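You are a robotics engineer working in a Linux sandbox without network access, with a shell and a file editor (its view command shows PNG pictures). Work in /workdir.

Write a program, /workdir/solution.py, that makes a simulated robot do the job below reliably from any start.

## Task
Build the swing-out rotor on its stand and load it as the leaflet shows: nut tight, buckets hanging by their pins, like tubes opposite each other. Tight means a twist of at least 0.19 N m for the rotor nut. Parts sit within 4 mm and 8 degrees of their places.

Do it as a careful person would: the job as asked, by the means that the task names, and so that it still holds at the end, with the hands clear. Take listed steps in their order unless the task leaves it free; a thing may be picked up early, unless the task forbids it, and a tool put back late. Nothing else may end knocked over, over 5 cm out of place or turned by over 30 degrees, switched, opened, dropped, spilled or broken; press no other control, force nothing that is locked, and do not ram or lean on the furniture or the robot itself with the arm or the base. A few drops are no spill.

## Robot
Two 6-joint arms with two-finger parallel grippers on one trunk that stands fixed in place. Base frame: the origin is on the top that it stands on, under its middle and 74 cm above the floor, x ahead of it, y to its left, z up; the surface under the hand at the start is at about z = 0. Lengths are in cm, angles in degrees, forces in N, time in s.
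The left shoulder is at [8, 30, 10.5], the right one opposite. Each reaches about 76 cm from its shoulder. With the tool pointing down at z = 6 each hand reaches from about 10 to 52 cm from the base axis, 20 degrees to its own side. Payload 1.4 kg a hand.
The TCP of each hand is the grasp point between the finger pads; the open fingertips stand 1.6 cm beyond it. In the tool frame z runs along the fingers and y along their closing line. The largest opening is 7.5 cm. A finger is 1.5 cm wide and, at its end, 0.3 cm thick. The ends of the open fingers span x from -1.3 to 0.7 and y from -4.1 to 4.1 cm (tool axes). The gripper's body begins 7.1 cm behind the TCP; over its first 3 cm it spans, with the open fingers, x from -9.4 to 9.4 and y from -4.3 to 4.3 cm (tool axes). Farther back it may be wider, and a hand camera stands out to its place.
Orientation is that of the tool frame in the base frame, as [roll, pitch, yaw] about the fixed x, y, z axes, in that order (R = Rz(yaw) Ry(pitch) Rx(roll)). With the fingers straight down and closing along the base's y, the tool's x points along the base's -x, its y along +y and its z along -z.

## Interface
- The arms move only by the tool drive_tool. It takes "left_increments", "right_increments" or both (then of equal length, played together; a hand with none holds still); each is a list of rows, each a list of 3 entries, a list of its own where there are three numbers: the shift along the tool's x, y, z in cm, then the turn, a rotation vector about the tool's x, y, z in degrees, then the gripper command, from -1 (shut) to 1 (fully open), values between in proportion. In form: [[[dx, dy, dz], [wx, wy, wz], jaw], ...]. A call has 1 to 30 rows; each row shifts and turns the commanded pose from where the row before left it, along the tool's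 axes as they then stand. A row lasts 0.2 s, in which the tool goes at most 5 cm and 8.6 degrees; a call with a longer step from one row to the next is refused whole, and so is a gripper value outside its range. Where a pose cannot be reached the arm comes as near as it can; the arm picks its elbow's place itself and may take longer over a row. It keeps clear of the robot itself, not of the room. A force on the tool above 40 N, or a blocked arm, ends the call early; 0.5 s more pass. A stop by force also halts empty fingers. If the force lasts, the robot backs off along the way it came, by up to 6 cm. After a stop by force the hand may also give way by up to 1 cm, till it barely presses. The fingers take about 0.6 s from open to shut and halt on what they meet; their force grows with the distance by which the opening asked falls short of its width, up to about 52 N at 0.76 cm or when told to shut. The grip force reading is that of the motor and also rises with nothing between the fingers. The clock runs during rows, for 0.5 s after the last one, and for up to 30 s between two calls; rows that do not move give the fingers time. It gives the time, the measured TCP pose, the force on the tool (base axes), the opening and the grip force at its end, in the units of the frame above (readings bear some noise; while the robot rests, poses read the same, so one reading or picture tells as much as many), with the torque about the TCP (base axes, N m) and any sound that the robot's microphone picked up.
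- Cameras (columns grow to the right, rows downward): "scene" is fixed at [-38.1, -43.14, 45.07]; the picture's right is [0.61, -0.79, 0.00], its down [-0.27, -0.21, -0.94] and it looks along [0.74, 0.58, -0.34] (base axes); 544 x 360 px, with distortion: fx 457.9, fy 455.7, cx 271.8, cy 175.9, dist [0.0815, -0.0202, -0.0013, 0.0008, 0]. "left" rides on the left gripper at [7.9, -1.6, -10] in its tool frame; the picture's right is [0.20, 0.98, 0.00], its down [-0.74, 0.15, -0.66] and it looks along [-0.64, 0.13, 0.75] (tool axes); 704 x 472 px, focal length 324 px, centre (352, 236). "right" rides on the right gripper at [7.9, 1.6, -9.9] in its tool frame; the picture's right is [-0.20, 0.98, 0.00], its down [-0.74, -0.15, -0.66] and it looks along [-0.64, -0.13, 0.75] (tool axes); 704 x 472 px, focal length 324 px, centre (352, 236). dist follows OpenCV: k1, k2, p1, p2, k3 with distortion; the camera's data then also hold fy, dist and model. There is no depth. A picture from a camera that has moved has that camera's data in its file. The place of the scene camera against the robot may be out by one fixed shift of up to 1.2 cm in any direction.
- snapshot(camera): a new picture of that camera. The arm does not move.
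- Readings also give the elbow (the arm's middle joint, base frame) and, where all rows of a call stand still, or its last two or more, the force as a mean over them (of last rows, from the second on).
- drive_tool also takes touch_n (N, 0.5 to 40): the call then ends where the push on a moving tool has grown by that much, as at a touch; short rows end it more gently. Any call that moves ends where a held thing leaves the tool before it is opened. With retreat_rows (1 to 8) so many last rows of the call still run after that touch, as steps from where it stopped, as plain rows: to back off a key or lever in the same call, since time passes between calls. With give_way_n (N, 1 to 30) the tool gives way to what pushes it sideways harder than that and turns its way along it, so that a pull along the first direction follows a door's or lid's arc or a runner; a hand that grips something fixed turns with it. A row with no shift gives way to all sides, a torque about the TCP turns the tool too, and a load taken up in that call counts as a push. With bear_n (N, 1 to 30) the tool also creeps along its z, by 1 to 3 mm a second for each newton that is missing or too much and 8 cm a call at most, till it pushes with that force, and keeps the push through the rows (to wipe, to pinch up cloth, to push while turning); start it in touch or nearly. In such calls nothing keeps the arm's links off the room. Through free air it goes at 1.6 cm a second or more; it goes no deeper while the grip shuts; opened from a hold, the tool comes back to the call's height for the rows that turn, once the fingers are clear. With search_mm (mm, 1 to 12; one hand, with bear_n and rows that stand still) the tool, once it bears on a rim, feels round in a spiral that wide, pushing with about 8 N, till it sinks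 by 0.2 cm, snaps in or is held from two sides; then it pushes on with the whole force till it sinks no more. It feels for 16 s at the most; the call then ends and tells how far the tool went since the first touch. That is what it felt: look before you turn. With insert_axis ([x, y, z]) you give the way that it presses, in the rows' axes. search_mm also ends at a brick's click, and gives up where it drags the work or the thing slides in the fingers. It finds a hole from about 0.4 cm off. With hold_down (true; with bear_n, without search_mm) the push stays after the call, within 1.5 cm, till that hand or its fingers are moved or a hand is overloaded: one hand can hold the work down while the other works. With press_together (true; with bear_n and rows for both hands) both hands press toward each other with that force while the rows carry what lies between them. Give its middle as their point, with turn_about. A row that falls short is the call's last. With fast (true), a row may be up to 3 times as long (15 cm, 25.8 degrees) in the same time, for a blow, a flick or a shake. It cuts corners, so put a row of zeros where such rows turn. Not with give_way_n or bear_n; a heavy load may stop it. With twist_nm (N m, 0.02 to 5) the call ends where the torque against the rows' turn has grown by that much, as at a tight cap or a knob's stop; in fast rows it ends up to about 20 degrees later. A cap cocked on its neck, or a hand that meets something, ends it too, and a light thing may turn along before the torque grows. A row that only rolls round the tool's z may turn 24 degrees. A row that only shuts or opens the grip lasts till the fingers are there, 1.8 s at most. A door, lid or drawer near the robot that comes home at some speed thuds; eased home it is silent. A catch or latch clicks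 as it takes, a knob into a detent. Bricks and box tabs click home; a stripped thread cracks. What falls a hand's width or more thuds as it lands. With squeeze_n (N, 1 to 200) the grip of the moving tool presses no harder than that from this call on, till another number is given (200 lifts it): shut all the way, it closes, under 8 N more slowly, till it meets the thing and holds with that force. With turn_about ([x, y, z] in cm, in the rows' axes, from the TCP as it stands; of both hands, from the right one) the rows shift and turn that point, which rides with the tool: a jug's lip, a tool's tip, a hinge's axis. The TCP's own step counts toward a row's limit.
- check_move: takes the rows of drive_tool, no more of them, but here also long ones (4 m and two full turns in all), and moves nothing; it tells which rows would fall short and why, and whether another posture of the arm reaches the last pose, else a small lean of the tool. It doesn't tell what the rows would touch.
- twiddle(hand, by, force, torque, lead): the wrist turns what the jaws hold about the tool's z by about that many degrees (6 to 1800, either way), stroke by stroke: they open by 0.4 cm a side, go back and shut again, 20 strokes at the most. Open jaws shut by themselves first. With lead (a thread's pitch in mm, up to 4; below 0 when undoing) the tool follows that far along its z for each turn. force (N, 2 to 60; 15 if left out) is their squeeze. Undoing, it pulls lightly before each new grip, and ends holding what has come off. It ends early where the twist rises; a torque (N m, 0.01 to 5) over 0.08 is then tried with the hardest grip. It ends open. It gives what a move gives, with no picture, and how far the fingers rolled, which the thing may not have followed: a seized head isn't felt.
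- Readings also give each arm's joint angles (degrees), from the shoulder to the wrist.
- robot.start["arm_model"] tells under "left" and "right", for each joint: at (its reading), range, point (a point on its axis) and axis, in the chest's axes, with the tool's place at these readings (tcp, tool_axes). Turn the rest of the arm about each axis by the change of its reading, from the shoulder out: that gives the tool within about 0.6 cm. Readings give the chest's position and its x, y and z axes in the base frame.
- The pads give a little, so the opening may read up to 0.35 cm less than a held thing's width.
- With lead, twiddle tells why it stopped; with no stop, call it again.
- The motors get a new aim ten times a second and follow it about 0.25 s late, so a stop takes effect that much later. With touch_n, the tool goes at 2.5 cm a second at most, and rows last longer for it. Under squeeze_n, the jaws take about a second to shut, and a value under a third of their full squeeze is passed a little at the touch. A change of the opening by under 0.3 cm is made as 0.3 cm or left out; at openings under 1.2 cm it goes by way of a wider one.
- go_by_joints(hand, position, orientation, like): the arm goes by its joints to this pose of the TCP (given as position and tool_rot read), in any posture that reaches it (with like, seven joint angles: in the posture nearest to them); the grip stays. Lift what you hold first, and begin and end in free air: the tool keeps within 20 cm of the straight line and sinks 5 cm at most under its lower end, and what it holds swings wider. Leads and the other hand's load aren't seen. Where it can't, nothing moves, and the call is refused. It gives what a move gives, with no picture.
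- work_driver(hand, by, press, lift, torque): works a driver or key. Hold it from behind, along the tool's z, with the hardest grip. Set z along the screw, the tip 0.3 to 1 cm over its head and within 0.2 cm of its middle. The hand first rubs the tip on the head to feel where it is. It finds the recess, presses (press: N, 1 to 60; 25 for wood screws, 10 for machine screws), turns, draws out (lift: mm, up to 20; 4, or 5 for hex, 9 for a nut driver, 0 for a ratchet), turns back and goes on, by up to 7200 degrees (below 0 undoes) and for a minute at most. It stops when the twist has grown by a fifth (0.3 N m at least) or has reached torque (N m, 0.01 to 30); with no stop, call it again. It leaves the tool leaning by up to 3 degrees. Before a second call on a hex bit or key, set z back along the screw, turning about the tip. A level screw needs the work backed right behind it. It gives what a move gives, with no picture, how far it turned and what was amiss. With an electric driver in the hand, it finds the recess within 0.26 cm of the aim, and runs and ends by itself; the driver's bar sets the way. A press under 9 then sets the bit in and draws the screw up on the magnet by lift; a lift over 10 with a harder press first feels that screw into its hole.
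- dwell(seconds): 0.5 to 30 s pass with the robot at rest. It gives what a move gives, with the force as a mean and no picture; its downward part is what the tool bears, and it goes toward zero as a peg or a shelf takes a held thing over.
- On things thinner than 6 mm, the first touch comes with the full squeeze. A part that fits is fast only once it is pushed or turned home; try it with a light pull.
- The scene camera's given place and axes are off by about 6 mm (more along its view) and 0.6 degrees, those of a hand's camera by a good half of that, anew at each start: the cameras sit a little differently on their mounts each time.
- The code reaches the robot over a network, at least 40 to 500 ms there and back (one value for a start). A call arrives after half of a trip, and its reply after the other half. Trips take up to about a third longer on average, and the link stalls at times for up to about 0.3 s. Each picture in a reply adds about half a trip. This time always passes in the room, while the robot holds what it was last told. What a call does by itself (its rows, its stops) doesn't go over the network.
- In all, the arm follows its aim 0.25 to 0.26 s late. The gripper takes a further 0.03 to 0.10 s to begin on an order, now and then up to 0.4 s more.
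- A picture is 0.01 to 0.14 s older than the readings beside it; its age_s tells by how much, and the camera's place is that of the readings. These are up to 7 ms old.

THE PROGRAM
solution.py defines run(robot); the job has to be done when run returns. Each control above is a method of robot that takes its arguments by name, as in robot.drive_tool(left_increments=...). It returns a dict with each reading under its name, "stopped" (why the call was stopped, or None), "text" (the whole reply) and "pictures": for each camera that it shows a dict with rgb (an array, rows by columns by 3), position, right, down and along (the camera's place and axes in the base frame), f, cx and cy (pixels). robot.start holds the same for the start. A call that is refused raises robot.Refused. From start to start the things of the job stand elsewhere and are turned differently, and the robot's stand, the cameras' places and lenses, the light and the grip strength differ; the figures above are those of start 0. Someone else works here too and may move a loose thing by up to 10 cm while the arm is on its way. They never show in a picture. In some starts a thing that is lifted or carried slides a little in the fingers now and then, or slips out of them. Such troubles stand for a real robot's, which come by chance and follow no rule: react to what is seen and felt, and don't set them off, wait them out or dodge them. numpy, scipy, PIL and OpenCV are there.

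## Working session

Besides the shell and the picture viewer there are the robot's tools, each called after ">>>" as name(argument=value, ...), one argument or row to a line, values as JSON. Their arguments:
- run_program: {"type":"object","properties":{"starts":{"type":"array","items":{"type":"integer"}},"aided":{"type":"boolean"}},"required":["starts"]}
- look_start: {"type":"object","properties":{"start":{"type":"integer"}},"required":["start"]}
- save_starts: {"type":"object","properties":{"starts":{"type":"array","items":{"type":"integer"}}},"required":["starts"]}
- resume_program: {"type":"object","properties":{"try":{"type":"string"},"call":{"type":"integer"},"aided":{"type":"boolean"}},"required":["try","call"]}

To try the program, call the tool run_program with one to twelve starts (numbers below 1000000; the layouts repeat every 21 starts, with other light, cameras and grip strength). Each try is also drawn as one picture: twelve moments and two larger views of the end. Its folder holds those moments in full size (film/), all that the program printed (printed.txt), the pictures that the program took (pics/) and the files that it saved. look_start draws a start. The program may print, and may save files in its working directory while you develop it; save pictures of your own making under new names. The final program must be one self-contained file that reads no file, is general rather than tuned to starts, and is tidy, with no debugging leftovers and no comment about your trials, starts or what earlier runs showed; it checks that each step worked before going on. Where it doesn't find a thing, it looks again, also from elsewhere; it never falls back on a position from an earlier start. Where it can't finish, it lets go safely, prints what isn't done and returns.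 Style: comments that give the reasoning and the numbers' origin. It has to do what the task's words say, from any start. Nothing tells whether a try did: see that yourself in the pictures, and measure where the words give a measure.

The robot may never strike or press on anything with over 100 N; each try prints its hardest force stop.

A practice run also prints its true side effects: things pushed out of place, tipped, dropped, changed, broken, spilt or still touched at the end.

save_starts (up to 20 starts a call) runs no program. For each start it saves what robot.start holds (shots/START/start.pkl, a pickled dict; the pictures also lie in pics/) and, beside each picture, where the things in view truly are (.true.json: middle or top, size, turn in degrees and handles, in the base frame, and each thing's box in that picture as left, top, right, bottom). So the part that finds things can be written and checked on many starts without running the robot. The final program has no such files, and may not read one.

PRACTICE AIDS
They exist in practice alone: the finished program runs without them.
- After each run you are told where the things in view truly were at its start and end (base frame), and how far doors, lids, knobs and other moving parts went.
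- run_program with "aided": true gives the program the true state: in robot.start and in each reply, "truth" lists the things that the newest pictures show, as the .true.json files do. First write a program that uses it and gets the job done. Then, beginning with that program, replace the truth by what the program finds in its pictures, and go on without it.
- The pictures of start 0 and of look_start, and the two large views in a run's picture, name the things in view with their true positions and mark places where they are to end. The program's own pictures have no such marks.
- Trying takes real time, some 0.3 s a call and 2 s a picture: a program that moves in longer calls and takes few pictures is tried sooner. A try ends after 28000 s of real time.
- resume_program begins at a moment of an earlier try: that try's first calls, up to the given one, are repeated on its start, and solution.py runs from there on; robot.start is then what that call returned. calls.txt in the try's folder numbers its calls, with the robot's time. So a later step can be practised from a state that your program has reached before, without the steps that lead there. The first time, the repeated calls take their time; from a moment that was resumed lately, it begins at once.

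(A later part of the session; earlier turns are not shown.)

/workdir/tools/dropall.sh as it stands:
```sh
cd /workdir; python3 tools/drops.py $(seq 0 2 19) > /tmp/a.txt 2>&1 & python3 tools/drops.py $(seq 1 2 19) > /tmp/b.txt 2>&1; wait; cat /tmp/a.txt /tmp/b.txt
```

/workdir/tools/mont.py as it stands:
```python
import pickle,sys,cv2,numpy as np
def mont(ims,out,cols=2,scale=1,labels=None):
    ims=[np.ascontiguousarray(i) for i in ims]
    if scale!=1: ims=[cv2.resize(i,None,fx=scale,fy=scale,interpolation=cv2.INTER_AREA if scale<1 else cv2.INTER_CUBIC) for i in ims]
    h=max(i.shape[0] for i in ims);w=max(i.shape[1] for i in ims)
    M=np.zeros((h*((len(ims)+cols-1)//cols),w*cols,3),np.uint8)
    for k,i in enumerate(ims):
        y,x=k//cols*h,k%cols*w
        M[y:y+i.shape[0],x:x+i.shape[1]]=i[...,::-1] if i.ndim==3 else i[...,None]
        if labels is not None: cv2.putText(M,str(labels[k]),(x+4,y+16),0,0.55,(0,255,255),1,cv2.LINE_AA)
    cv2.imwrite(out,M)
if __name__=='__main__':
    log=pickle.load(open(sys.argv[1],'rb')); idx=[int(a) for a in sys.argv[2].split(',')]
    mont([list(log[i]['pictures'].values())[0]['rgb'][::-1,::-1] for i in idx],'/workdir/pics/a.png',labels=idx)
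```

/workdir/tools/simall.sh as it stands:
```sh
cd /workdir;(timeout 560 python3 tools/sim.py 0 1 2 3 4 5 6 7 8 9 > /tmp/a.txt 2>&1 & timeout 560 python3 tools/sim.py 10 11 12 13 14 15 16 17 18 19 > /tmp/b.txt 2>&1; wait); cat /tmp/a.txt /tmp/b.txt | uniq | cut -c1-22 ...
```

```bash
cd /workdir && cat src/i_look.py src/g_arm.py; cat /tmp/drop2.py; cat tools/drops.py | head -40
```

```text
# ---------------------------------------------------------------------------- looking

# Postures for looking round, as Planner.posture() gives them for the left arm. On the near ring
# the fingertips stay over the tallest parts (12.5 cm) and well short of the leaflet.
NEAR_RING, FAR_RING = (17, 16.5, 0, 4), (27, 21, 0, 14)
NEAR_BEARINGS = {"left": (-15, -50, -85, 20, 60, 105), "right": (0, -45, -90, -20, 45)}
FAR_BEARINGS = {"left": (75, 42, 12, -18, -50), "right": (10, -22, -55)}
BACKLASH = spread(0.2, 0.4)  # the play in the joints shifts a hand by some millimetres, unread
ASKEW = spread(0.35, 4)  # a part that may not have gone right into its seat


def slacks_of(thing):
    """How a thing can have moved since it was seen, in its own axes; the likelier way first."""
    if isinstance(thing.parent, Hand):  # it can slide and turn in the plane of the pads
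        to_own = in_axes(thing.local).T @ lever(thing.local[:3, 3] - PAD)
        return [to_own @ spread((0.35, 0.04, 0.35), (0.7, 6, 1.5)) @ to_own.T]
    if thing.seat:
        return [play_of(thing.shape) if thing.checked else ASKEW]
    if thing.shape is STAND:
        return [spread((0.5, 0.5, 0.1), (0.2, 0.2, 0)), spread(0, (0, 0, 6))]
    propped = [resting(thing.shape, thing.frame, 0.3, 1.0)] * thing.strayed
    return [resting(thing.shape, thing.frame, 0.5, 0.12), *propped]


class Lookout:
    """Keeps the map up to date, and moves the arms through it."""

    def __init__(self, robot):
        self.robot = robot
        self.arms = [Arm(robot, side) for side in ("left", "right")]
        self.world = None
        self.planner = Planner()
        self.last_seen = {}  # for each kind of part, where one was lost
        self.dropped = set()  # the kinds of which one has fallen

    def snapshot(self, arm):
        return Picture(self.robot.snapshot(camera=arm.side)["pictures"][arm.side], arm)

    def survey(self):
        """Looks round with both hands, learns their errors and maps the table."""
        pictures = []
        for arm in self.arms:  # nothing is known yet, so straight up and in, then along the ring
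            arm.begin()
            here = self.planner.posture(arm, arm.read)
            way = [here, (here[0], here[1], 16, here[3], 8), (here[0], 24, 19, 0, 12)]
            stops = [(bearing, *NEAR_RING) for bearing in NEAR_BEARINGS[arm.side]]
            for k, posture in enumerate([*stops, PARKED]):
                way.append(mirrored(arm, posture))
                legs = [self.planner.leg(*np.array(pair)) for pair in zip(way, way[1:])]
                arm.follow(self.planner.tools_at(arm, np.vstack(legs)), OPEN if k < 3 else 0.0)
                way = way[-1:]
                pictures.append(self.snapshot(arm))
                if k < 3:
                    arm.eye.calibrate(pictures[-1])
                pictures[-1].shelve()
            arm.parked = True
        self.map_from(pictures)
        for arm in self.arms:
            for bearing in FAR_BEARINGS[arm.side]:
                goal = self.planner.tools_at(arm, [mirrored(arm, (bearing, *FAR_RING))])
                if self.planner.room(arm, goal, 0.0)[0] > 3:
                    self.move(arm, goal[0])
                    pictures.append(self.snapshot(arm))
                    pictures[-1].shelve()
        self.map_from(pictures)

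    def go_through(self, pictures, shapes):
        """Measures the known things in these pictures, and adds new ones of these kinds."""
        world = self.world
        for thing in world.things:
            thing.merit = 0.0
        for picture in pictures:
            world.begin(picture)
            for thing in world.in_view(picture, 75):
                seen = world.measure(picture, [thing], picture.hand.rest, [BACKLASH])
                thing.merit += 0 if seen is None else 1 if seen else -0.7
                if seen and not shapes:
                    world.turn(picture, thing)
            for shape in shapes:
                world.discover(picture, shape)
            picture.shelve()
        for shape in PARTS:
            for rank, thing in enumerate(sorted(world.of(shape), key=lambda thing: -thing.merit)):
                if thing.merit <= 0 or rank >= shape.count + bool(shapes):
                    world.things.remove(thing)

    def learn_errors(self, pictures):
        """Begins a map with the parts that can't be mistaken. Tells how well the pictures agree."""
        self.world = self.planner.world = Map(self.arms)
        self.go_through(pictures, (SLEEVE, BUCKET, STAND))
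        return sum(thing.merit - 1 for thing in self.world.things)

    def map_from(self, pictures):
        """Makes the map afresh from these pictures."""
        postures = [arm.read for arm in self.arms]
        for arm in self.arms:
            own = [picture for picture in pictures if picture.hand is arm]
            for picture in own:
                picture.mask_hand()
            tints = sorted((picture.greenest() for picture in own), key=sum)
            arm.eye.table_tint = np.median(tints[:len(tints) * 2 // 3], 0)
        # A wrong fit among the first would mislead all later ones, so several orders are tried.
        orders = [pictures, pictures[::-1], pictures[1::2] + pictures[::2]]
        self.learn_errors(max(orders, key=self.learn_errors))
        world = self.world
        world.things.clear()
        world.find_leaflet(pictures)
        self.go_through(pictures, PARTS)
        self.go_through(pictures, ())
        self.place_rack()
        world.table = world.from_above(pictures, TABLE)
        world.find_wall()
        for arm, read in zip(self.arms, postures):
            arm.read = read

    def place_rack(self):
        """The rack is not looked for: its tubes stand in a row along its middle."""
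        tubes = [tube for tube in self.world.of(*TUBES) if not tube.parent and not lies(tube.frame)]
        if len(tubes) == 4:
            places = np.array([tube.place * (1, 1, 0) for tube in tubes])
            row = np.linalg.svd(places - places.mean(0))[2][0]
            frame = upright(places.mean(0), bearing_of(row))
            rack = self.world.of(RACK) or [self.world.add(RACK, frame, spread(0, 0))]
            rack[0].local = frame

    def lose(self, thing):
        self.last_seen[thing.shape] = thing.place
        self.world.things = [other for other in self.world.things if other is not thing]

    def missing(self):
        return [shape for shape in PARTS if len(self.world.of(shape)) < shape.count]

    def look(self, arm, *wanted):
        """Takes a picture and measures all in it. Tells for each wanted thing if it was seen."""
        world, picture = self.world, self.snapshot(arm)
        world.begin(picture)
        things = [thing for thing in world.in_view(picture, 45) if thing.shape is not LEAFLET]
        # All that stands is first laid on the picture together, and then the stand with its load:
        # many edges at once don't catch on their neighbours, as those of one part may.
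        at_rest = [thing for thing in things if not isinstance(thing.parent, Hand)]
        if len(at_rest) > 1:
            world.measure(picture, at_rest, arm.rest, [BACKLASH])
        seated = [thing for thing in things if thing.checked]
        seen = {}
        if seated:
            stand = seated[0].bearers[-1]
            seen[stand] = world.measure(picture, [stand, *seated], stand.slot, slacks_of(stand))
        for thing in things:
            sought = thing in wanted and not thing.checked
            if thing in seen:
                world.measure(picture, [thing])
            else:
                seen[thing] = world.measure(picture, [thing], thing.slot, slacks_of(thing), sought)
            if seen[thing]:
                thing.merit = 1.0
                world.turn(picture, thing)
            elif seen[thing] is False and thing.shape is STAND:
                world.find_again(picture, thing)
            elif seen[thing] is False and not thing.parent:
                # It may only be hidden by an arm, unless the bare table shows in its place.
                bare = picture.share_of(TABLE, thing.frame[None], thing.shape.inside)[0] > 0.4
                thing.merit = min(thing.merit, 1) - 0.6 * bare - 1.1 * sought
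                if thing.merit < 0:
                    self.lose(thing)
        for shape in self.missing():
            for thing in world.discover(picture, shape, fallen=True):
                thing.strayed = shape in self.dropped
        self.place_rack()
        return [seen.get(thing) for thing in wanted]

    def move(self, arm, goal, opening=None):
        """Takes an arm to a pose by a free way, once the other one is out of the way."""
        for other in self.arms:
            if other is not arm:
                self.park(other)
        self.travel(arm, goal, opening)

    def travel(self, arm, goal, opening=None):
        gap = arm.gap if opening is None else max(arm.gap, opening)
        arm.follow(self.planner.route(arm, goal, gap), opening)

    def park(self, arm):
        if not arm.parked:
            self.travel(arm, self.planner.parking(arm))
            arm.parked = True

    def viewpoints(self):
        """Arms and tool poses to look from, over all that stands."""
        found = []
        for arm in self.arms:
            tools = self.planner.tools_at(arm, [
                mirrored(arm, (bearing, out, height, yaw, pitch))
                for bearing in range(-105, 121, 15) for yaw in (-75, -35, 0, 35, 75)
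                for out, height, pitch in ((16, 16.5, 5), (26, 17, 6), (27, 22, 18), (37, 19, 22),
                                           (47, 19, 36))])
            tools = tools[self.planner.leeway(arm, tools) > 2]
            found += [(arm, tool) for tool in tools[self.planner.room(arm, tools, 0.0) > 1.5]]
        return found

    def search(self, shapes):
        """Looks for missing parts, each time from where most of the likely places are in view.

        Tells if all parts of these kinds are then in the map.
        """
        if not set(shapes) & set(self.missing()):
            return True
        spots = TABLE_GRID[(TABLE_GRID % 2 == 0).all(1) & (self.world.table.ravel() > -0.9)]
        chance = 0.02 + sum(np.exp(-(norm(spots - self.last_seen[shape] * (1, 1, 0)) / 14) ** 2)
                            for shape in shapes if shape in self.last_seen)
        chance = chance * np.where(norm(spots - (25, 15, 0)) < 52, 1, 0.1)
        views, clear = self.viewpoints(), []
        # The camera sees 47 by 36 degrees to each side, less what its own hand hides.
        for arm, tool in views:
            x, y, z = carry(inv(tool @ arm.eye.mount), spots).T
            clear.append((abs(x) < 0.95 * z) & (y > -0.62 * z) & (y < 0.6 * z)
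                         & ((y < -0.1 * z) | (abs(x) > 0.4 * z)) & (z < 42))
        clear = np.array(clear, np.float32)
        for _ in range(18):
            best = (clear @ chance).argmax()
            chance, clear[best] = chance * (1 - 0.75 * clear[best]), 0
            try:
                self.move(*views[best], 0.0)
            except NoWay:
                continue
            self.look(views[best][0])
            if not set(shapes) & set(self.missing()):
                return True
        return False
# ---------------------------------------------------------------------------- moving an arm

class Arm(Hand):
    """Drives one arm through true poses."""

    # A swing that dies away leaves each joint in the middle of its band of friction.
    SHAKE = np.repeat((2.0, -1.5, 1.1, -0.8, 0.5, -0.25, 0.0), 2)
    SHAKE_AXES = unit(np.mgrid[1:4, -3:4, -3:4].reshape(3, -1).T)
    DROP = 1.2  # the last stretch of every approach leads down, so that friction acts alike

    def __init__(self, robot, side):
        super().__init__(robot.start, side)
        self.robot = robot
        self.aim = self.read  # the commanded pose, which the rows' increments add to
        self.lag = np.zeros(6)  # by how much the aim must lead, coming down; in outward_axes()
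        self.opening, self.squeeze = OPEN, 200
        self.gap = robot.start[side + "_finger_gap"]
        self.load = None
        self.parked = False

    def take_in(self, reply):
        self.reply = reply
        self.read, self.gap = self.pose_in(reply), reply[self.side + "_finger_gap"]
        self.twist = reply[self.side + "_ft_torque"][2]  # about the vertical

    def begin(self):
        """The commanded pose is not told, so this sets it: a little over the present one."""
        start, aim = self.robot.start, raised(self.read, 2.0)
        try:
            self.take_in(self.robot.go_by_joints(hand=self.side, position=aim[:3, 3].tolist(),
                                                 orientation=start[self.side + "_tool_rot"],
                                                 like=start[self.side + "_joint angles"]))
            self.aim = self.read if self.reply["stopped"] else aim
        except self.robot.Refused:
            pass  # then it is within a centimetre of the reading, which arrive() makes up for

    def rows(self, aims):
        steps = inv(np.array([self.aim, *aims[:-1]])) @ np.array(aims)
        jaw = float(2 * self.opening / OPEN - 1)
        return {self.side + "_increments": [[step[:3, 3].tolist(), rotvec(step).tolist(), jaw]
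                                            for step in steps]}

    def reaches(self, tool):
        """Asks the robot, which keeps a margin of its own from its body."""
        return "fall short" not in self.robot.check_move(**self.rows(self.aims_for([tool])))["text"]

    def play(self, aims):
        """Commands one pose a row. Returns why the robot stopped early, if it did."""
        self.parked = False
        for first in range(0, len(aims), 30):
            part = aims[first:first + 30]
            try:
                self.take_in(self.robot.drive_tool(**self.rows(part), squeeze_n=self.squeeze))
            except self.robot.Refused as refusal:
                return str(refusal)
            self.aim = part[-1]
            if self.reply["stopped"] or "out of reach" in self.reply["text"]:
                self.aim = self.read
                return self.reply["stopped"] or "out of reach"
        return None

    def outward_axes(self, tools):
        """Turns a step in axes that swing with the arm (x outward, z up) into the base's axes."""
        bearings = bearing_of(tools[..., :3, 3] - self.foot)
        return in_axes(rot(np.multiply.outer(bearings, EZ)))

    def aims_for(self, tools):
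        reads = self.to_read(np.array(tools))
        steps = self.outward_axes(reads) @ self.lag
        return pose(reads[:, :3, 3] + steps[:, :3], rot(steps[:, 3:]) @ reads[:, :3, :3])

    def run(self, aims):
        """Plays aims, with further rows between those too far apart, and comes to rest."""
        aims = [self.aim, *aims]
        stopped = self.play([*(aim for pair in zip(aims, aims[1:]) for aim in between(*pair, 4, 8)),
                             aims[-1]])
        if self.load and not self.holds():
            raise Trouble(f"the {self.load.shape.name} has slipped out of the fingers")
        if stopped:
            raise Trouble(f"the {self.side} arm was stopped: {stopped}")

    def holds(self):
        """Whether the load is still between the fingers, if only by a narrower part of it."""
        return self.gap > 0.55 * GRIPS[self.load.shape].width

    def follow(self, tools, opening=None):
        self.opening = self.opening if opening is None else opening
        self.run(self.aims_for(tools))
        if norm(self.true()[:3, 3] - tools[-1][:3, 3]) > 2.5:
            self.aim = self.read
            raise Trouble(f"the {self.side} arm fell short")
        # Over hundreds of calls the sum of the increments drifts from the robot's own by some
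        # millimetres. In free air the reading is unbiased, so the sum is drawn toward it.
        tcp = self.aim[:3, 3]
        self.aim = nudged(self.aim, 0.2 * step_between(self.aim, self.read, tcp), tcp)

    def rise(self, height):
        """Moves straight up; slowly at first, while a part may still be in its hole."""
        self.run(raised(self.aim, np.r_[np.arange(0.3, height, 0.9), height]))

    def sink(self, depth):
        self.run(raised(self.aim, np.linspace(0, -depth, int(abs(depth) / 0.4) + 3)[1:]))

    def set_opening(self, opening):
        self.opening = min(opening, OPEN)
        self.run([self.aim])

    def shut(self, squeeze):
        self.squeeze, self.opening = squeeze, 0.0
        self.run([self.aim] * 2)

    def shake(self, aim, pivot, amounts):
        """Aims that swing about the pivot, round the axis that stirs all joints best."""
        joints = lever(pivot - aim[:3, 3]) @ self.effects(aim[None])[0, :, :6]
        swing = self.linkage.solve(aim[None])[2][0, 1]  # the shoulder's axis
        axes = self.SHAKE_AXES @ np.array([swing, np.cross(swing, EZ), EZ])
        stir = abs(np.linalg.pinv(joints, 1e-3)[:, 3:] @ axes.T).min(0)
        axis = axes[stir.argmax()] * min(0.8 / stir.max(), 1.8)
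        return [about(pivot, amount * axis) @ aim for amount in amounts]

    def arrive(self, goal, pivot, within, tries=4):
        """Comes down to a pose until the pivot, riding with the tool, is that near its place."""
        miss = step_between(self.true(), goal, pivot)
        for attempt in range(tries):
            aim = self.aims_for([goal])[0]
            top = raised(aim, self.DROP)
            above = raised(self.aim, max(top[2, 3] - self.aim[2, 3], 0))
            # A small miss is mended without the swing, which scatters by half a millimetre itself.
            rough = norm(miss[:2]) > 0.22 or norm(miss[3:]) > 1.3
            swing = self.shake(top, pivot + self.DROP * EZ, self.SHAKE) if rough else []
            down = raised(aim, self.DROP * np.array([0.7, 0.4, 0.2, 0.07, 0]))
            self.run([above, top, *swing, *down])
            miss = step_between(self.true(), goal, pivot)
            self.lag += self.outward_axes(goal).T @ lever(goal[:3, 3] - pivot) @ miss
            if norm(self.lag[:3]) > 2.0 or norm(self.lag[3:]) > 5:  # more than friction does
                self.lag = np.zeros(6)
                raise Trouble(f"the {self.side} hand is held back")
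            if norm(miss[:3] * (1, 1, 0.4)) < within and norm(miss[3:]) < 0.6 + 6 * within:
                return
# test rig: lets some parts go once, early on their way
RIG=dict(left=None,done=set(),rng=None)
_rows=Arm.rows;_grasp=Job.grasp
def grasp(self,arm,thing):
    was_lying=lies(thing.frame);_grasp(self,arm,thing)
    x=self.robot.start['pictures']['scene']['position'][0]
    if RIG['rng'] is None: RIG['rng']=np.random.default_rng(int(abs(x)*100)+int(time.time()))
    key='tube' if thing.shape in TUBES else thing.shape.name
    p={'collar':.15,'rotor':.3,'washer':.2,'nut':.5,'bucket':.4,'sleeve':.4,'tube':.45}[key]
    RIG['left']=None
    if min(abs(x+29.18),abs(x+72.58))>0.02 and key not in RIG['done'] and RIG['rng'].random()<p:
        RIG['done'].add(key);RIG['left']=RIG['rng'].uniform(4,22)+4*(key=='tube')
Job.grasp=grasp
def rows(self,aims):
    r=_rows(self,aims);rr=r[self.side+'_increments']
    if self.load and RIG['left'] is not None:
        for k,row in enumerate(rr):
            RIG['left']-=norm(np.array(row[0]))
            if RIG['left']<0 and k+7<len(rr):
                RIG['left']=None;L('PRINT rig: lets go of',self.load.shape.name,'at',aims[k][:3,3].round(1))
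                for row in rr[k:k+3]: row[2]=min(2*(self.gap+1.2)/OPEN-1,1)
                break
    return r
Arm.rows=rows
# dry runs with a part dropped somewhere on its way: drops.py SEED layouts...
import sys,os,copy
os.environ['OMP_NUM_THREADS']=os.environ['OPENBLAS_NUM_THREADS']='1'
exec(open('/workdir/tools/sim.py').read().split("if __name__")[0])
SH=[v for v in globals().values() if isinstance(v,Shape)]
class P(pickle.Pickler):
    def persistent_id(s,o): return o.name if isinstance(o,Shape) else 'R' if isinstance(o,R) else None
class U(pickle.Unpickler):
    def persistent_load(s,k): return R() if k=='R' else [v for v in SH if v.name==k][0]
def cases(s,rng):
    import io
    J=make(s);found=[];_f=Arm.follow
    def follow(arm,tools,opening=None):
        t=arm.load
        if t and len(tools)>3 and rng.random()<0.5:
            for _ in range(30):
                k=min(int(len(tools)*max(rng.uniform(-0.3,1),0)),len(tools)-1);sh=t.shape
                mid=carry(tools[k]@t.local,sh.middle)*(1,1,0)+rng.normal(0,2.5,3)*(1,1,0)
                if sh in (BUCKET,SLEEVE,*TUBES):
                    ax=sh.fallen.axes[rng.integers(36)];fr=pose(mid+3*ax*(1,1,0)+sh.fallen.level*EZ,rot(math.degrees(math.acos(ax[2]))*unit(np.cross(EZ,ax))))@pose(-sh.middle)
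                    fr=fr@upright((0,0,0),math.degrees(math.atan2(ax[1],ax[0]))+rng.uniform(-30,30))
                else: fr=upright(mid,rng.uniform(0,360))
                pts=carry(fr,np.outer((0.1,0.5,1,1.5,1.9),sh.middle))
                solids=[(o.shape,o.frame) for o in J.world.things if o is not t]+[(MAST,pose(MAST_PLACE))]+[(ARM_FOOT,pose(a.linkage.base*(1,1,0))) for a in J.arms]
                if all(o.distance(carry(inv(f),pts)).min()>sh.radius*0.9 for o,f in solids):
                    b=io.BytesIO();P(b).dump((J,t,arm));found.append((s,b.getvalue(),fr));break
        _f(arm,tools,opening)
    Arm.follow=follow;J.work();Arm.follow=_f;return found
def setup(case):
    import io
    s,b,fr=case;J,t,arm=U(io.BytesIO(b)).load();arm.load=None;arm.w=0;arm.gap=0;J.world.things.remove(t)
    t=J.world.add(t.shape,fr,spread(.01,.1));t.turn_known=not lies(fr) or not t.shape.period;J.out=[];J.target=None;return J,t
if __name__=='__main__':
  if sys.argv[1]=='make':
    for s in map(int,sys.argv[2:]): pickle.dump(cases(s,np.random.default_rng(s)),open('/workdir/tools/tab/drops%d.pkl'%s,'wb'))
  else:
    tot=collections.Counter()
    for s in [a for a in sys.argv[1:] if a[0]!='-']:
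      only=s.split('.')[1:];s=int(s.split('.')[0])
      for i,case in enumerate(pickle.load(open('/workdir/tools/tab/drops%d.pkl'%s,'rb'))):
```

```bash
cd /workdir && grep -n "strayed" src/*.py; sed -n 1,75p src/f_map.py; sed -n 40,70p tools/drops.py
```

```text
src/f_map.py:71:        self.strayed = False  # whether it has fallen, and so may be propped on something
src/i_look.py:21:    propped = [resting(thing.shape, thing.frame, 0.3, 1.0)] * thing.strayed
src/i_look.py:167:                thing.strayed = shape in self.dropped
src/j_job.py:435:        thing.seat, thing.merit, thing.strayed = seat if seat.parent else None, 1.0, False
# ---------------------------------------------------------------------------- the map

# A fit counts if half of its edges are found and its chi-square against the map is not too high.
LEAST_QUALITY, MOST_SURPRISE = 0.5, 22


def spread(shift, turn):
    """A covariance from standard deviations of the shift and the turn (each one or three)."""
    return np.diag(np.r_[np.broadcast_to(shift, 3), np.broadcast_to(turn, 3)] ** 2.0)


class Hand:
    """Where a hand truly is, given what its motors read."""

    # Standard deviations of the errors: the six joints' zeros, the sag of three joints at 30 cm
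    # of overhang, the arm's foot, the tool, and a rest that holds only near the last picture.
    ERRORS = np.r_[0.6, 0.6, 0.6, 2.4, 2.0, 2.4, [0.35] * 3, 2.0, 2.0, 1.0, 0.4, 0.9, 0.3,
                   [0.15] * 3, [0.5] * 3, [0.08] * 3, [0.2] * 3]

    def __init__(self, start, side):
        self.side, self.linkage = side, Linkage(start, side)
        self.read = self.anchor = self.home = self.pose_in(start)
        self.eye = Eye(start["pictures"][side], self.read)
        self.errors = np.zeros(len(self.ERRORS))
        self.slot = self.rest = None  # where its errors are in the map's filter

    @property
    def foot(self):
        return self.linkage.base * (1, 1, 0)

    def pose_in(self, reply):
        axes = Rotation.from_euler("xyz", reply[self.side + "_tool_rot"], degrees=True)
        return pose(reply[self.side + "_position"], axes.as_matrix())

    def nearness(self, reads):
        """From 1 at the posture of the last picture to 0 far from it."""
        apart = (norm(reads[..., :3, 3] - self.anchor[:3, 3])
                 + 0.3 * norm(rotvec(reads @ inv(self.anchor))))
        return np.exp(-apart / 25)

    def effects(self, reads):
        """For each reading, the step about the TCP that each of the errors makes."""
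        _, points, axes = self.linkage.solve(reads)
        tcp = reads[:, None, :3, 3]
        joints = np.concatenate([np.radians(np.cross(axes, tcp - points)), axes], 2)
        overhang = (np.cross(axes[:, 1:4], tcp - points[:, 1:4]) @ EZ)[..., None] / 30
        joints = np.concatenate([joints, joints[:, 1:4] * overhang], 1).transpose(0, 2, 1)
        return np.concatenate([joints, lever(tcp[:, 0] - self.linkage.base), in_axes(reads),
                               self.nearness(reads)[:, None, None] * np.eye(6)], 2)

    def true(self, read=None):
        read = self.read if read is None else read
        return nudged(read, self.effects(read[None])[0] @ self.errors, read[:3, 3])

    def to_read(self, tools, rounds=3):
        """What the motors will read when the tool truly has these poses."""
        reads = tools
        for _ in range(rounds):
            steps = self.effects(reads) @ self.errors
            reads = pose(tools[:, :3, 3] - steps[:, :3], rot(-steps[:, 3:]) @ tools[:, :3, :3])
        return reads


class Thing:
    """A part in the map. Its pose is given in its parent: a hand, another thing, or the room."""

    def __init__(self, shape, local, slot):
        self.shape, self.local, self.slot, self.parent = shape, local, slot, None
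        self.turn_known = shape.period == 0 or shape in (ROTOR, LEAFLET)
        self.merit = 0.0  # rises with each picture that shows it, falls with each that should
        self.strayed = False  # whether it has fallen, and so may be propped on something
        self.homes = []  # where it stood before it was taken, if it did stand
        self.seat = None  # where it was put
        self.checked = False  # whether it was seen to sit there
        self.failed = []  # the hands and tool poses with which it gave trouble
      for i,case in enumerate(pickle.load(open('/workdir/tools/tab/drops%d.pkl'%s,'rb'))):
        if only and str(i) not in only: continue
        J,t=setup(case);fr=t.frame;why='';t0=time.time()
        shapes=TUBES if t.shape in TUBES else [t.shape]
        for k in range(12):
            try:
                if k and why: J.recover()
                h=[a for a in J.arms if a.load]
                if h: J.place(h[0])
                elif not any(J.transfer(t,seat) for seat in J.seats_for(t.shape)[:2]):
                    if J.lacking(shapes)>1 and k<4: J.fit_one(shapes)
                    else: J.nudge(t)
            except Trouble as e: why=str(e)
            except Stuck as e: why=str(e);break
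            if t.seat: break
        tot[t.shape.name[-6:],bool(t.seat)]+=1
        tot["downs"," "]+=sum("*" in o for o in J.out)
        if not t.seat or V or sum("*" in o for o in J.out)>3 or "push" in ' '.join(J.out):
            mid=carry(fr,t.shape.middle);near=min([(float(o.distance(mid[None])[0]),o.shape.name) for o in J.world.things if o is not t]+[(norm((mid-a.linkage.base)[:2])-5.6,'foot') for a in J.arms])
            print('ok' if t.seat else 'FAIL','%d.%d'%(s,i),t.shape.name,mid[:2].round(),'axis %.0f'%math.degrees(math.atan2(fr[1,2],fr[0,2])),'near %.1f %s'%near,why,' '.join(J.out),'%.0fs'%(time.time()-t0),flush=True)
    print(sorted(tot.items()))
```

```bash
cd /workdir && sed -n 75,439p src/f_map.py
```

```text
        self.failed = []  # the hands and tool poses with which it gave trouble

    @property
    def frame(self):
        if isinstance(self.parent, Hand):
            return self.parent.true() @ self.local
        return self.parent.frame @ self.local if self.parent else self.local

    @property
    def place(self):
        return self.frame[:3, 3]

    @property
    def landmark(self):
        return carry(self.frame, self.shape.landmark)

    def distance(self, spots):
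        """How far sideways these spots are from its lower part."""
        points = spots * (1, 1, 0) + (self.place[2] + 0.8) * EZ
        return self.shape.distance(carry(inv(self.frame), points))

    @property
    def bearers(self):
        """The things that it rests on, from the nearest down."""
        return [self.parent, *self.parent.bearers] if isinstance(self.parent, Thing) else []


def resting(shape, frame, shift, height=0.02):
    """The covariance of a part that stands or lies free, given its doubt sideways and in height."""
    lean = 5 * height
    if shape in TUBES and not lies(frame):  # it leans in its rack
        height, lean = height + 0.06, 1.5
    to_own = lever(-1 * lies(frame) * shape.middle) @ in_axes(frame).T
    return to_own @ spread((shift, shift, height), (lean, lean, min(12 * shift, 20))) @ to_own.T


def play_of(shape):
    """How a part can shift and turn in its seat."""
    if shape is BUCKET:  # it swings about its pins, and slides a little along them
        return (lever(-PIN_HEIGHT * EZ) @ spread((0.04, 0.08, 0.03), (0.3, 2.0, 1.0))
                @ lever(-PIN_HEIGHT * EZ).T)
    return spread((0.06, 0.06, 0.03), {ROTOR: (0.15, 0.15, 2.0), NUT: 0.3}.get(shape, 0.8))


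class Map:
    """One Kalman filter over the hands' errors and the things' poses (each in its own axes)."""

    def __init__(self, hands):
        self.hands, self.things = hands, []
        self.table = None  # from -1 to 1 for each spot, whether the bare table was seen there
        self.wall = None  # a pose on the table's far edge, with its y into the wall
        self.cover = np.zeros((0, 0))
        self.random = np.random.default_rng(0)
        for hand in hands:
            hand.slot, hand.errors = self.allot(np.diag(hand.ERRORS ** 2)), 0 * hand.ERRORS
            hand.rest = slice(hand.slot.stop - 6, hand.slot.stop)
        for hand in hands:  # at the start pose they turn the tool, but hardly shift the TCP
            rows = np.zeros((6, len(self.cover)))
            rows[:, hand.slot] = hand.effects(hand.home[None])[0]
            self.update(rows, np.diag([1, 1, 1, 0, 0, 0]) / 0.35 ** 2, np.zeros(6))

    def allot(self, covariance):
        slot = slice(len(self.cover), len(self.cover) + len(covariance))
        self.cover = np.pad(self.cover, (0, len(covariance)))
        self.cover[slot, slot] = covariance
        return slot

    def add(self, shape, frame, covariance):
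        self.things.append(Thing(shape, frame, self.allot(covariance)))
        return self.things[-1]

    def of(self, *shapes):
        return [thing for thing in self.things if thing.shape in shapes]

    def put(self, thing, parent, local, covariance):
        """Gives a thing a new pose, and forgets what was known of the old one."""
        thing.parent, thing.local = parent, local
        self.cover[thing.slot] = self.cover[:, thing.slot] = 0
        self.cover[thing.slot, thing.slot] = covariance

    def loosen(self, thing, covariance):
        self.cover[thing.slot, thing.slot] += covariance

    def rows(self, node, pivot):
        """The step about the pivot that each unknown makes a hand or a thing take."""
        rows = np.zeros((6, len(self.cover)))
        while isinstance(node, Thing):
            frame = node.frame
            rows[:, node.slot] = lever(pivot - frame[:3, 3]) @ in_axes(frame)
            node = node.parent
        if node:
            effects = node.effects(node.read[None])[0]
            rows[:, node.slot] = lever(pivot - node.true()[:3, 3]) @ effects
        return rows

    def update(self, rows, info, pull):
        gain = self.cover @ rows.T @ inv(np.eye(6) + info @ rows @ self.cover @ rows.T)
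        change = gain @ pull
        self.cover -= gain @ info @ rows @ self.cover
        self.cover = (self.cover + self.cover.T) / 2
        for hand in self.hands:
            hand.errors = hand.errors + change[hand.slot]
        for thing in self.things:
            step = change[thing.slot]
            thing.local = thing.local @ pose(step[:3], rot(step[3:]))

    def begin(self, picture):
        """Takes the hand to a picture's posture, where its passing error is partly a new one."""
        hand = picture.hand
        hand.read = picture.read
        kept = min(hand.nearness(hand.read), 0.97)
        hand.errors[-6:] *= kept
        self.cover[hand.rest] *= kept
        self.cover[:, hand.rest] *= kept
        self.cover[hand.rest, hand.rest] += (1 - kept ** 2) * np.diag(hand.ERRORS[-6:] ** 2)
        hand.anchor = hand.read
        picture.camera = hand.true() @ hand.eye.mount
        picture.mask_hand()
        picture.expose()

    def in_front(self, picture, thing):
        """The shapes and poses of the things that may hide part of this one."""
        def cone(shape, frame):
            way = carry(frame, shape.middle) - picture.camera[:3, 3]
            size = math.hypot(shape.radius + 1, shape.height / 2)
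            return unit(way), math.asin(min(size / norm(way), 1))

        way, width = cone(thing.shape, thing.frame)
        others = [(other.shape, other.frame) for other in self.things if other is not thing]
        if thing.shape in TUBES and not thing.parent and not lies(thing.frame):
            others.append((RACK, thing.frame))  # it hides the tip, even before it is in the map
        return [other for other in others for other_way, other_width in [cone(*other)]
                if math.acos(np.clip(way @ other_way, -1, 1)) < width + other_width]

    def try_fit(self, picture, things, doubt, restarts=0):
        """The best fit of things as one body, about the first one's landmark.

        It is softened by its systematic errors; for several things, by their play as well.
        """
        shape, frame, pivot = things[0].shape, things[0].frame, things[0].landmark
        way = pivot - picture.camera[:3, 3]
        # Outlines look up to 0.15 pixels too wide or narrow, and sizes are known to 0.3 per cent.
        size = 1.3 if shape in TUBES else shape.radius + shape.height / 3
        scale = 0.003 + 0.15 * norm(way) / picture.focal / size
        bias = spread(0.006 + 0.0005 * norm(way), 25 * scale) * (30 if shape is LEAFLET else 1)
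        bias[:3, :3] += np.outer(way, way) * scale ** 2
        bias += spread(0.05, 0.25) * (len(things) > 1)
        parts = [(thing.shape, thing.frame, self.in_front(picture, thing), thing.turn_known)
                 for thing in things]
        fit = start = None
        for attempt in range(restarts + 1):
            new = picture.fit(parts, pivot, doubt + bias, start)
            if new and (new.share > 0.25 or new.count > 50) and (not fit or new.merit > fit.merit):
                fit = new
            # Later restarts go on from the best fit, along the ways that it fixes least.
            if fit and attempt >= restarts / 2:
                scatter = inv(inv(doubt + bias) + fit.info / 600)
                start = self.random.multivariate_normal(fit.step, (scatter + scatter.T) / 2)
            elif restarts:
                start = self.random.multivariate_normal(np.zeros(6), doubt)
        if fit is None:
            return None
        soften = inv(np.eye(6) + fit.info @ bias)
        return fit._replace(info=soften @ fit.info, pull=soften @ fit.pull)

    def measure(self, picture, things, slot=None, slacks=(), thorough=False):
        """Looks for things where the map has them: True, False, or None if they are out of view.

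        The unknowns of the slot may have jumped since the last picture, by the first of the slacks
        or by more of them together. That is believed where it explains the picture clearly better.
        """
        def good(fit):
            return (fit and fit.quality > LEAST_QUALITY and fit.surprise < MOST_SURPRISE
                    and fit.tint >= 0.1 * vivid)

        # An empty bucket has much the edges of a sleeve, so a part with a strong colour must show
        # some of it. Of a tube that is only sure when its cap is all there is to see.
        vivid = things[0].shape in (COLLAR, NUT, BUCKET, SLEEVE) + TUBES * bool(things[0].seat)
        hand, pivot = picture.hand, things[0].landmark
        rows = self.rows(things[0], pivot) - self.rows(hand, pivot)
        doubt = rows @ self.cover @ rows.T
        fit, jump = self.try_fit(picture, things, doubt), None
        for slack in itertools.accumulate(slacks):
            if thorough or (fit and not (good(fit) and fit.quality > 0.72)):
                more = rows[:, slot] @ slack @ rows[:, slot].T
                loose = self.try_fit(picture, things, doubt + more, 24 * thorough)
                if good(loose) and not (good(fit) and loose.merit < fit.merit + 0.08):
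                    fit, jump = loose, slack
        if not good(fit):
            return False if fit and fit.share > 0.5 else None
        if jump is not None:
            self.cover[slot, slot] += jump
        if jump is not None or len(things) == 1:  # else they are measured one by one anyway
            self.update(rows, fit.info, fit.pull)
            picture.camera = hand.true() @ hand.eye.mount
        return True

    def turn(self, picture, thing):
        """Finds the turn of the stand's shaft or of a bucket's pins afresh, from near by."""
        near = norm(thing.place - picture.camera[:3, 3]) < (24 if thing.turn_known else 33)
        covered = thing.seat or any(rotor.parent is thing for rotor in self.of(ROTOR))
        if thing.shape not in (STAND, BUCKET) or covered or not near or lies(thing.frame):
            return
        turn = picture.find_turn(thing.shape, thing.frame, self.in_front(picture, thing))
        if turn is None or (thing.turn_known and abs(wrap(turn, thing.shape.period)) < 4):
            return
        twist = upright((0, 0, 0), wrap(turn, thing.shape.period))
        change = np.eye(len(self.cover))
        change[thing.slot, thing.slot] = in_axes(twist).T
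        self.cover = change @ self.cover @ change.T
        self.loosen(thing, spread(0, (0, 0, 3)))
        thing.local, thing.turn_known = thing.local @ twist, True
        for child in self.things:
            if child.parent is thing:
                child.local = inv(twist) @ child.local
        self.measure(picture, [thing])

    def in_view(self, picture, farthest):
        """The things ahead of the camera, those that look largest first."""
        found = []
        for thing in self.things:
            distance = norm(thing.landmark - picture.camera[:3, 3])
            rim = picture.focal * thing.shape.radius / distance
            off_centre = abs(picture.project(thing.landmark) - picture.centre) - rim
            if thing.shape.colour and distance < farthest and all(off_centre < picture.size / 2):
                found.append((-rim * (thing.shape is not LEAFLET), len(found), thing))
        return [thing for *_, thing in sorted(found)]

    def candidates(self, picture, shape):
        """Poses at which a part's colour shows as it would if the part rested there."""
        eye, spots = picture.camera[:3, 3], TABLE_GRID + shape.level * EZ
        spots = spots[norm(TABLE_GRID - eye) < 30 + 9 * shape.radius + 3 * shape.height]
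        spots = spots[(abs(picture.project(spots + shape.landmark - shape.middle) - picture.centre)
                       < picture.size / 2).all(1)]
        core = ring(2.9, 1.2, 6) if shape is ROTOR else shape.inside[::len(shape.inside) // 5]
        core = (core - shape.middle) * (len(shape.axes) == 1)
        tint = pick_pixels(picture.colour(shape), picture.project(spots[:, None] + core), beyond=0)
        spots = spots[(tint > 0.5).mean(1) > (0.8 if shape is ROTOR else 0.4)]
        if shape is ROTOR or len(shape.axes) > 1:  # costly to try in all turns: skip wide areas
            around = picture.project(spots[:, None] + ring(max(9.2, shape.height / 2), 0, 12))
            spots = spots[(pick_pixels(picture.colour(shape), around) > 0.5).mean(1) < 0.4]
        spots = spots[~self.taken(shape, spots)]
        if not len(spots):
            return
        axes = shape.axes[:, None]
        ahead = heading(np.arange(0, 90, 6.0))[:, None] if shape is ROTOR else spots - eye
        side = unit(np.cross(axes, ahead))
        frames = pose(spots - shape.height / 2 * axes,
                      np.stack(np.broadcast_arrays(np.cross(side, axes), side, axes), -1))
        frames = frames.reshape(-1, 4, 4)
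        middles = carry(frames, [shape.middle])[:, 0]
        matches = np.nan_to_num(picture.colour_match(shape, frames))
        for _ in range(shape.count + 5):
            best = matches.argmax()
            if matches[best] < 0.4:
                return
            close = norm(middles - middles[best]) < max(2, shape.radius)
            shift = pose(middles[close & (matches > matches[best] - 0.04)].mean(0) - middles[best])
            matches[close] = 0
            yield shift @ frames[best]
            if lies(frames[best]):  # the colour hardly tells head from foot
                yield shift @ frames[best - len(frames) // 2]

    def discover(self, picture, shape, fallen=False):
        """Adds the parts of one kind that stand in view, or lie there, and are not in the map."""
        def fit_at(frame, restarts):
            pivot = carry(frame, shape.landmark)
            rows, own = self.rows(picture.hand, pivot), lever(pivot - frame[:3, 3]) @ in_axes(frame)
            doubt = rows @ self.cover @ rows.T + own @ resting(shape, frame, 0.6) @ own.T
            fit = self.try_fit(picture, [Thing(shape, frame, None)], doubt, restarts)
            good = fit and fit.share > 0.5 and fit.surprise < MOST_SURPRISE
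            return good and fit.quality > LEAST_QUALITY + 0.1 * lies(frame) and fit, pivot

        def free(frame, merit):
            along = carry(frame, np.outer(np.linspace(0.2, 1.8, 5), shape.middle))
            # A standing part looks much like one that lies behind it.
            hidden = [other.hides(carry(inv(at), along), carry(inv(at), picture.camera[:3, 3]), 0.3)
                      for other, at in self.in_front(picture, Thing(shape, frame, None))]
            ghost = lies(frame) and np.any(hidden, 0).mean() > 0.5
            return not ghost and not self.taken(shape, along, merit).any()

        hits, found = [], []
        for look in [shape, shape.fallen] if fallen and shape.fallen else [shape]:
            for frame in self.candidates(picture, look):
                fit, pivot = fit_at(frame, 4 * lies(frame))
                fitted = nudged(frame, fit.step, pivot) if fit else frame
                match = picture.colour_match(look, fitted[None])[0]
                if fit and fit.quality + match > 1.25:
                    hits.append((fit.merit, fit.quality * match, frame, fitted))
        for _, merit, frame, fitted in sorted(hits, key=lambda hit: -hit[0]):
            if not free(fitted, merit):
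                continue
            fit, pivot = fit_at(frame, 8)  # anew, as each find tells a little about the camera too
            if fit and free(nudged(frame, fit.step, pivot), merit):
                found.append(self.add(shape, frame, resting(shape, frame, 5)))
                found[-1].merit = merit
                self.update(self.rows(found[-1], pivot) - self.rows(picture.hand, pivot),
                            fit.info, fit.pull)
                picture.camera = picture.hand.true() @ picture.hand.eye.mount
        return found

    def taken(self, shape, spots, merit=1.0):
        """Whether the map has a like part over these spots, or another that is surer."""
        taken = np.zeros(len(spots), bool)
        for thing in self.things:
            sure = thing.merit >= merit or thing.shape.name in (shape.name, LEAFLET.name)
            if sure and thing.parent is None:
                taken |= thing.distance(spots) < 0.7 + 0.4 * min(shape.radius, 6)
        return taken

    def find_again(self, picture, stand):
        """Shifts the stand, with all on it, to where the picture shows it, if it does."""
        things = self.things
        self.things = [thing for thing in things if stand not in (thing, *thing.bearers)]
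        found, self.things = self.discover(picture, STAND), things
        if found:
            frame = upright(found[0].place, yaw_of(stand.frame))
            self.put(stand, None, frame, resting(STAND, frame, 0.4, 0.1))

    @staticmethod
    def from_above(pictures, shape):
        """For each spot of the table, from -1 to 1, how often it has the shape's colour."""
        votes, voters = np.zeros((2, len(TABLE_GRID)))
        for picture in pictures:
            tint = pick_pixels(picture.colour(shape), picture.project(TABLE_GRID),
                               cv2.INTER_NEAREST, beyond=math.nan)
            votes += np.nan_to_num(2 * tint - 1)
            voters += np.isfinite(tint)
            picture.shelve()
        return np.float32(votes / (voters + 0.2)).reshape(len(TABLE_X), -1)

    def find_leaflet(self, pictures):
        """Finds the leaflet: seen from above it is paper-coloured, and hides the table from all."""
        def mean(image, area):
            return cv2.filter2D(image, -1, np.float32(area / area.sum())).ravel()

        paper = self.from_above(pictures, LEAFLET)
        hidden = np.clip(-2.5 * self.from_above(pictures, TABLE) - 1.3, -1, 1)
        around = np.moveaxis(np.mgrid[-27:27.1:0.5, -27:27.1:0.5], 0, -1)
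        yaws, merits = np.arange(-150, -29, 2.0), []
        for yaw in yaws:
            x, y = np.moveaxis(around @ rot(yaw * EZ)[:2, :2], -1, 0)
            under = (abs(x) < 21) & (y > -9.65) & (y < 0)
            rim = (abs(x) < 24) & (y > -12) & (y < -5) & ~under
            # It stands beyond the work and faces the robot, unlike the edges of shadows and table.
            legible = ((abs(norm(TABLE_GRID) - 70) < 18)
                       & (unit(TABLE_GRID) @ heading(yaw + 90) > 0.68))
            merits.append(legible * (mean(hidden, under & (y < -7)) + mean(paper, under)
                                     - mean(hidden + paper, rim)))
        yaw, spot = np.unravel_index(np.argmax(merits), np.shape(merits))
        if np.max(merits) > 1:  # of 4 at best
            self.add(LEAFLET, upright(TABLE_GRID[spot], yaws[yaw]),
                     spread((1.5, 0.7, 0.1), (0.5, 0.2, 2)))

    def find_wall(self):
        """The table ends at a wall behind the leaflet, where the view from above changes colour."""
        bins, best = np.arange(0, 36, 0.5), 0.0
        for leaflet, yaw in itertools.product(self.of(LEAFLET), range(-14, 15)):
            frame = upright(leaflet.place, yaw_of(leaflet.frame) + yaw)
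            along, back, _ = carry(inv(frame), TABLE_GRID).T
            beside = abs(along) > LEAFLET.radius
            strips = np.histogram(back[beside], bins, weights=self.table.ravel()[beside])[0]
            steps = np.convolve(strips, np.repeat((-1, 1), 4), "valid")
            if steps.max() > best:
                best, self.wall = steps.max(), frame @ pose(bins[steps.argmax() + 4] * EY)
```

```bash
cd /workdir && cat tools/env.py; echo "Thing.strayed=False;Lookout.dropped=set()" >> tools/env.py; echo "Thing.strayed=False;Lookout.dropped=set()" >> tools/foot.py; head -5 tools/sim.py; time bash tools/simall.sh
```

```text
import sys,glob,pickle,json,time;sys.path.append('/workdir/tools')
from mont import mont
for _f in sorted(glob.glob('/workdir/src/[a-y]_*.py')): exec(compile(open(_f).read(),_f,'exec'))
np.set_printoptions(suppress=True,linewidth=200,precision=2)
def read_pose(d,s): return pose(d[s+'_position'],Rotation.from_euler('xyz',d[s+'_tool_rot'],degrees=True).as_matrix())
def overlay(p,rgb,items,sc=2,crop=None):
    im=cv2.resize(rgb,None,fx=sc,fy=sc,interpolation=cv2.INTER_CUBIC);allu=[]
    for shape,fr,keyed,col in items:
        e,_=p.outline(shape,fr,(),keyed);uv=(p.project(carry(fr,e[:,:3]))+0.5)*sc;allu.append(uv)
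        for u in uv: cv2.circle(im,(int(u[0]),int(u[1])),1 if sc>1.9 else 0,col,-1)
    if crop:
        c=np.vstack(allu);c=(c.min(0)+c.max(0))/2;x,y=np.clip(c-crop/2,0,np.array(im.shape[1::-1])-crop).astype(int);im=im[y:y+crop,x:x+crop]
    return im[::-1,::-1]
# kinematic dry run of the whole job on a saved layout
exec(open('/workdir/tools/env.py').read())
things=lambda s:json.load(open('/workdir/tools/lay.json'))[str(s)]
NAME={'rotor stand':STAND,'swing bucket':BUCKET,'tube sleeve':SLEEVE,'thick washer':WASHER,'rotor nut':NUT,'collar':COLLAR,'rotor':ROTOR,'red tube':RED_TUBE,'yellow tube':YELLOW_TUBE,'leaflet':LEAFLET}
V='-v' in sys.argv
0 [35. 19.] [] cL6 rL6 wL-12* wL6 nL6 Tl12/140 bL18 bL12 bL12 bL12 sL18 sL18 sL18 sR0* sL18 yL42 rR48 rL54 yL48 6s
1 [28.  6.] [] cL6 rL6 wR18 nL18 Tl12/130 bL18 bL12 bL12 bL12 sL18 sR18 sL24 sR24(b44) yR30(b37) rR30 rR42(b43) yR30(b39) 5s
2 [33. 16.] [] cL6 rL6 wL12 nL6 Tl6/110 bL18 bL12 bL12 bL12 sL18 sL18 sL18 sR42 yL30 rL30 rL42 yL30 4s
3 [31. 18.] [] cL36 rL6 wL6 nL6 Tl6/130 bL12 bL12 bL12 bL18 sL18 sL18 sL18 sL18 yL30 rR42(b42) rL54 yL42 4s
4 [33.  8.] [] cR24 rL12 wL6 nR24 Tl12/120 bL18 bL18 bL12 bL30 sL24 sL18 sL36 sR24(b40) yL42 rR30(b43) rR48 yR30(b35) 5s
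5 [33. 14.] [] cL6 rL6 wR36 nL30 Tl12/130 bL12 bL12 bL12 bL24 sL18 sL18 sL24 sL42 yR42 rR54(b41) yR54(b42) rR42 5s
6 [33. 18.] [] cL6 rL6 wL6 nL6 Tl6/120 bL12 bL12 bL12 bL24 sL18 sL18 sR36(b43) sR36* sL18 yL30 rL48 rR42(b41) yL42 6s
7 [33. 14.] [] cL6 rL6 wL24 nL12 Tl12/130 bL18 bL12 bL12 bL12 sL18 sL18 sL18 sL18 yL36 rR36(b40) rL54 yL42 4s
8 [39. 22.] [] cL12 rL12 wL42 nL36 Tl12/120 bL18 bL36 bL42 bL54* bL12 sL24 sL18 sL18 sL18 yL30 rL30 rL30 yL24 4s
9 [40. 18.] [] cL12 rL12 wL12 nL12 Tl12/110 bL18 bL18 bL18 bL12 sL24 sL24 sR0* sL18 sR42(b38) yL30(b44) rL30 rL36 yL30 6s
10 [30.  2.] [] cR12 rL12 wL12 nR12 Tl12/110 bL24 bL18 bL18 bL18 sR24 sR18 sR30(b41) sR24 yR30 rR24 rR42 yR30 4s
11 [38. 15.] [] cL6 rL12 wL6 nL12 Tl12/110 bL36 bL36 bL60* bL18 bL60* bL12 sL24 sL36 sL18 sL24 yL36 rL36 rL36 yL36 5s
12 [27. 16.] [] cR30 rL6 wL0 nL24 Tl6/130 bL12 bL12 bL12 bL12 sL18 sL18 sL18 sR42 yL36 rR36 rL60 yL42 5s
13 [37. 11.] [] cL12 rL12 wL30 nL12 Tl12/100 bL18 bL18 bL12 bL24 sL24 sL24 sR0* sL18 sR36 yL30 rR42 rL54 yR42 5s
14 [28. 28.] [] cL12 rL6 wL0 nL12 Tl6/110 bL12 bL12 bL18 bL36 sL18 sL18 sL18 sR12* sL24 yL24 rL30 rL42 yL30 5s
15 [40. 15.] [] cL12 rL12 wL12 nL12 Tl12/90 bL24 bL18 bL18 bL18 sL24(b40) sL24 sL18 sL18 yL36 rL48 rR48 yL42 5s
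16 [37. 15.] [] cL6 rL12 wL6 nL6 Tl12/120 bL18 bL18 bL18 bL30 sL24 sL24 sL36 sR42 yL30 rL48 rL54 yL42 5s
17 [34. 14.] [] cL6 rL6 wL18 nL6 Tl12/130 bL12 bL12 bL12 bL12 sL18 sL24 sL30 sR36 yL30 rL30 yL24 rL36 4s
18 [30. 21.] [] cL6 rL6 wL0 nL12 Tl6/130 bL12 bL12 bL18 bL24 sL18 sL18 sL18 sL18 yL30 rL48 rL54 yL36 4s
19 [30. 16.] [] cL6 rL6 wL6 nL6 Tl6/130 bL12 bL12 bL18 bL12 sL18 sL18 sR30(b43) sR12* sL18 yL24 rL36 rR36(b40) yL30 6s
real	0m50.771s
user	1m35.901s
sys	0m0.502s
```

```bash
cd /workdir && time bash tools/dropall.sh 2>&1 | cut -c1-200; ls runs | tail -20
```

```text
ok 0.5 yellow tube [46. 18.] axis 35 near 3.2 bucket  yL48 rR48 rL54 pushL18 yL12* yL-30 2s
ok 0.6 red tube [37. 10.] axis -15 near 0.9 rotor  rR48 yL48 pushL0 rL0* rL-30 3s
ok 2.7 sleeve [42.  6.] axis -25 near 2.9 rack  pushL11 pushL11 sR-18* sL18 2s
ok 2.9 red tube [30. 25.] axis -145 near 2.4 rotor  yL30 pushL42 rL-30* rL-30 3s
ok 2.10 yellow tube [27.  7.] axis 125 near 2.3 rotor  pushR42 yL0* yL-30 2s
FAIL 4.1 bucket [41. 10.] axis 105 near 0.6 rotor unreached bL18 bL18 bL36 3s
FAIL 4.6 sleeve [30. -0.] axis 135 near 0.8 rotor unreached sR24 sR42 2s
ok 4.9 yellow tube [45. 11.] axis -25 near 4.0 rotor  yL48 rR30(b43) rR48 pushL0 yL30* yL-36 3s
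ok 10.9 yellow tube [ 44. -13.] axis -115 near 1.9 rack  yR30 rR24 rR42 pushR42 pushR-11 yR-36 3s
FAIL 18.2 nut [31.  9.] axis 0 near 1.6 sleeve unreached pushL-12 pushR36 3s
[(('bucket', False), 1), (('bucket', True), 24), (('collar', True), 4), (('d tube', True), 15), (('downs', ' '), 90), (('nut', False), 1), (('nut', True), 6), (('rotor', True), 7), (('sleeve', False),
FAIL 1.7 yellow tube [33. -0.] axis -165 near 0.4 rotor unreached yR30(b37) rR30 rR42(b43) pushL-6 5s
FAIL 1.8 red tube [32. 13.] axis -5 near 0.2 bucket unreached yR30(b39) pushL-11 4s
ok 5.2 sleeve [29.  5.] axis 145 near 3.6 rotor  sL18 sL24 sR36 pushR48 sL-12* sL-30* sL18 4s
FAIL 9.1 bucket [52. 17.] axis -75 near 3.5 leaflet unreached bL18 bL18 bL12 pushR48 3s
FAIL 9.3 yellow tube [45.  8.] axis -105 near 2.8 rotor unreached yL30(b44) rL30 rL36 2s
ok 11.8 sleeve [30. 18.] axis -95 near 1.8 stand  sL36 sL24 sL24 pushL42 sL-24* sL-18* sL18 4s
ok 11.9 sleeve [  5. -17.] axis -55 near 7.5 foot  sL24 sL24 pushR0 sL24* sL-36* sL18 2s
FAIL 11.11 yellow tube [42.  9.] axis 35 near 0.0 bucket unreached yL36 rL36 rL36 2s
ok 15.5 bucket [32. 22.] axis -175 near 3.4 rotor  pushL-6 bL-30* bL-36* bL12 2s
[(('bucket', False), 1), (('bucket', True), 24), (('collar', True), 3), (('d tube', False), 1), (('d tube', True), 13), (('downs', ' '), 84), (('nut', True), 6), (('rotor', True), 5), (('sleeve', True
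035_start98
036_start114
037_start114
038_start200
038_start201
038_start202
038_start203
038_start204
038_start205
038_start206
038_start207
039_start202
039_start210
039_start211
039_start212
039_start213
039_start214
039_start215
040_start211
041_start211
real	1m24.685s
user	2m35.768s
sys	0m0.973s
```

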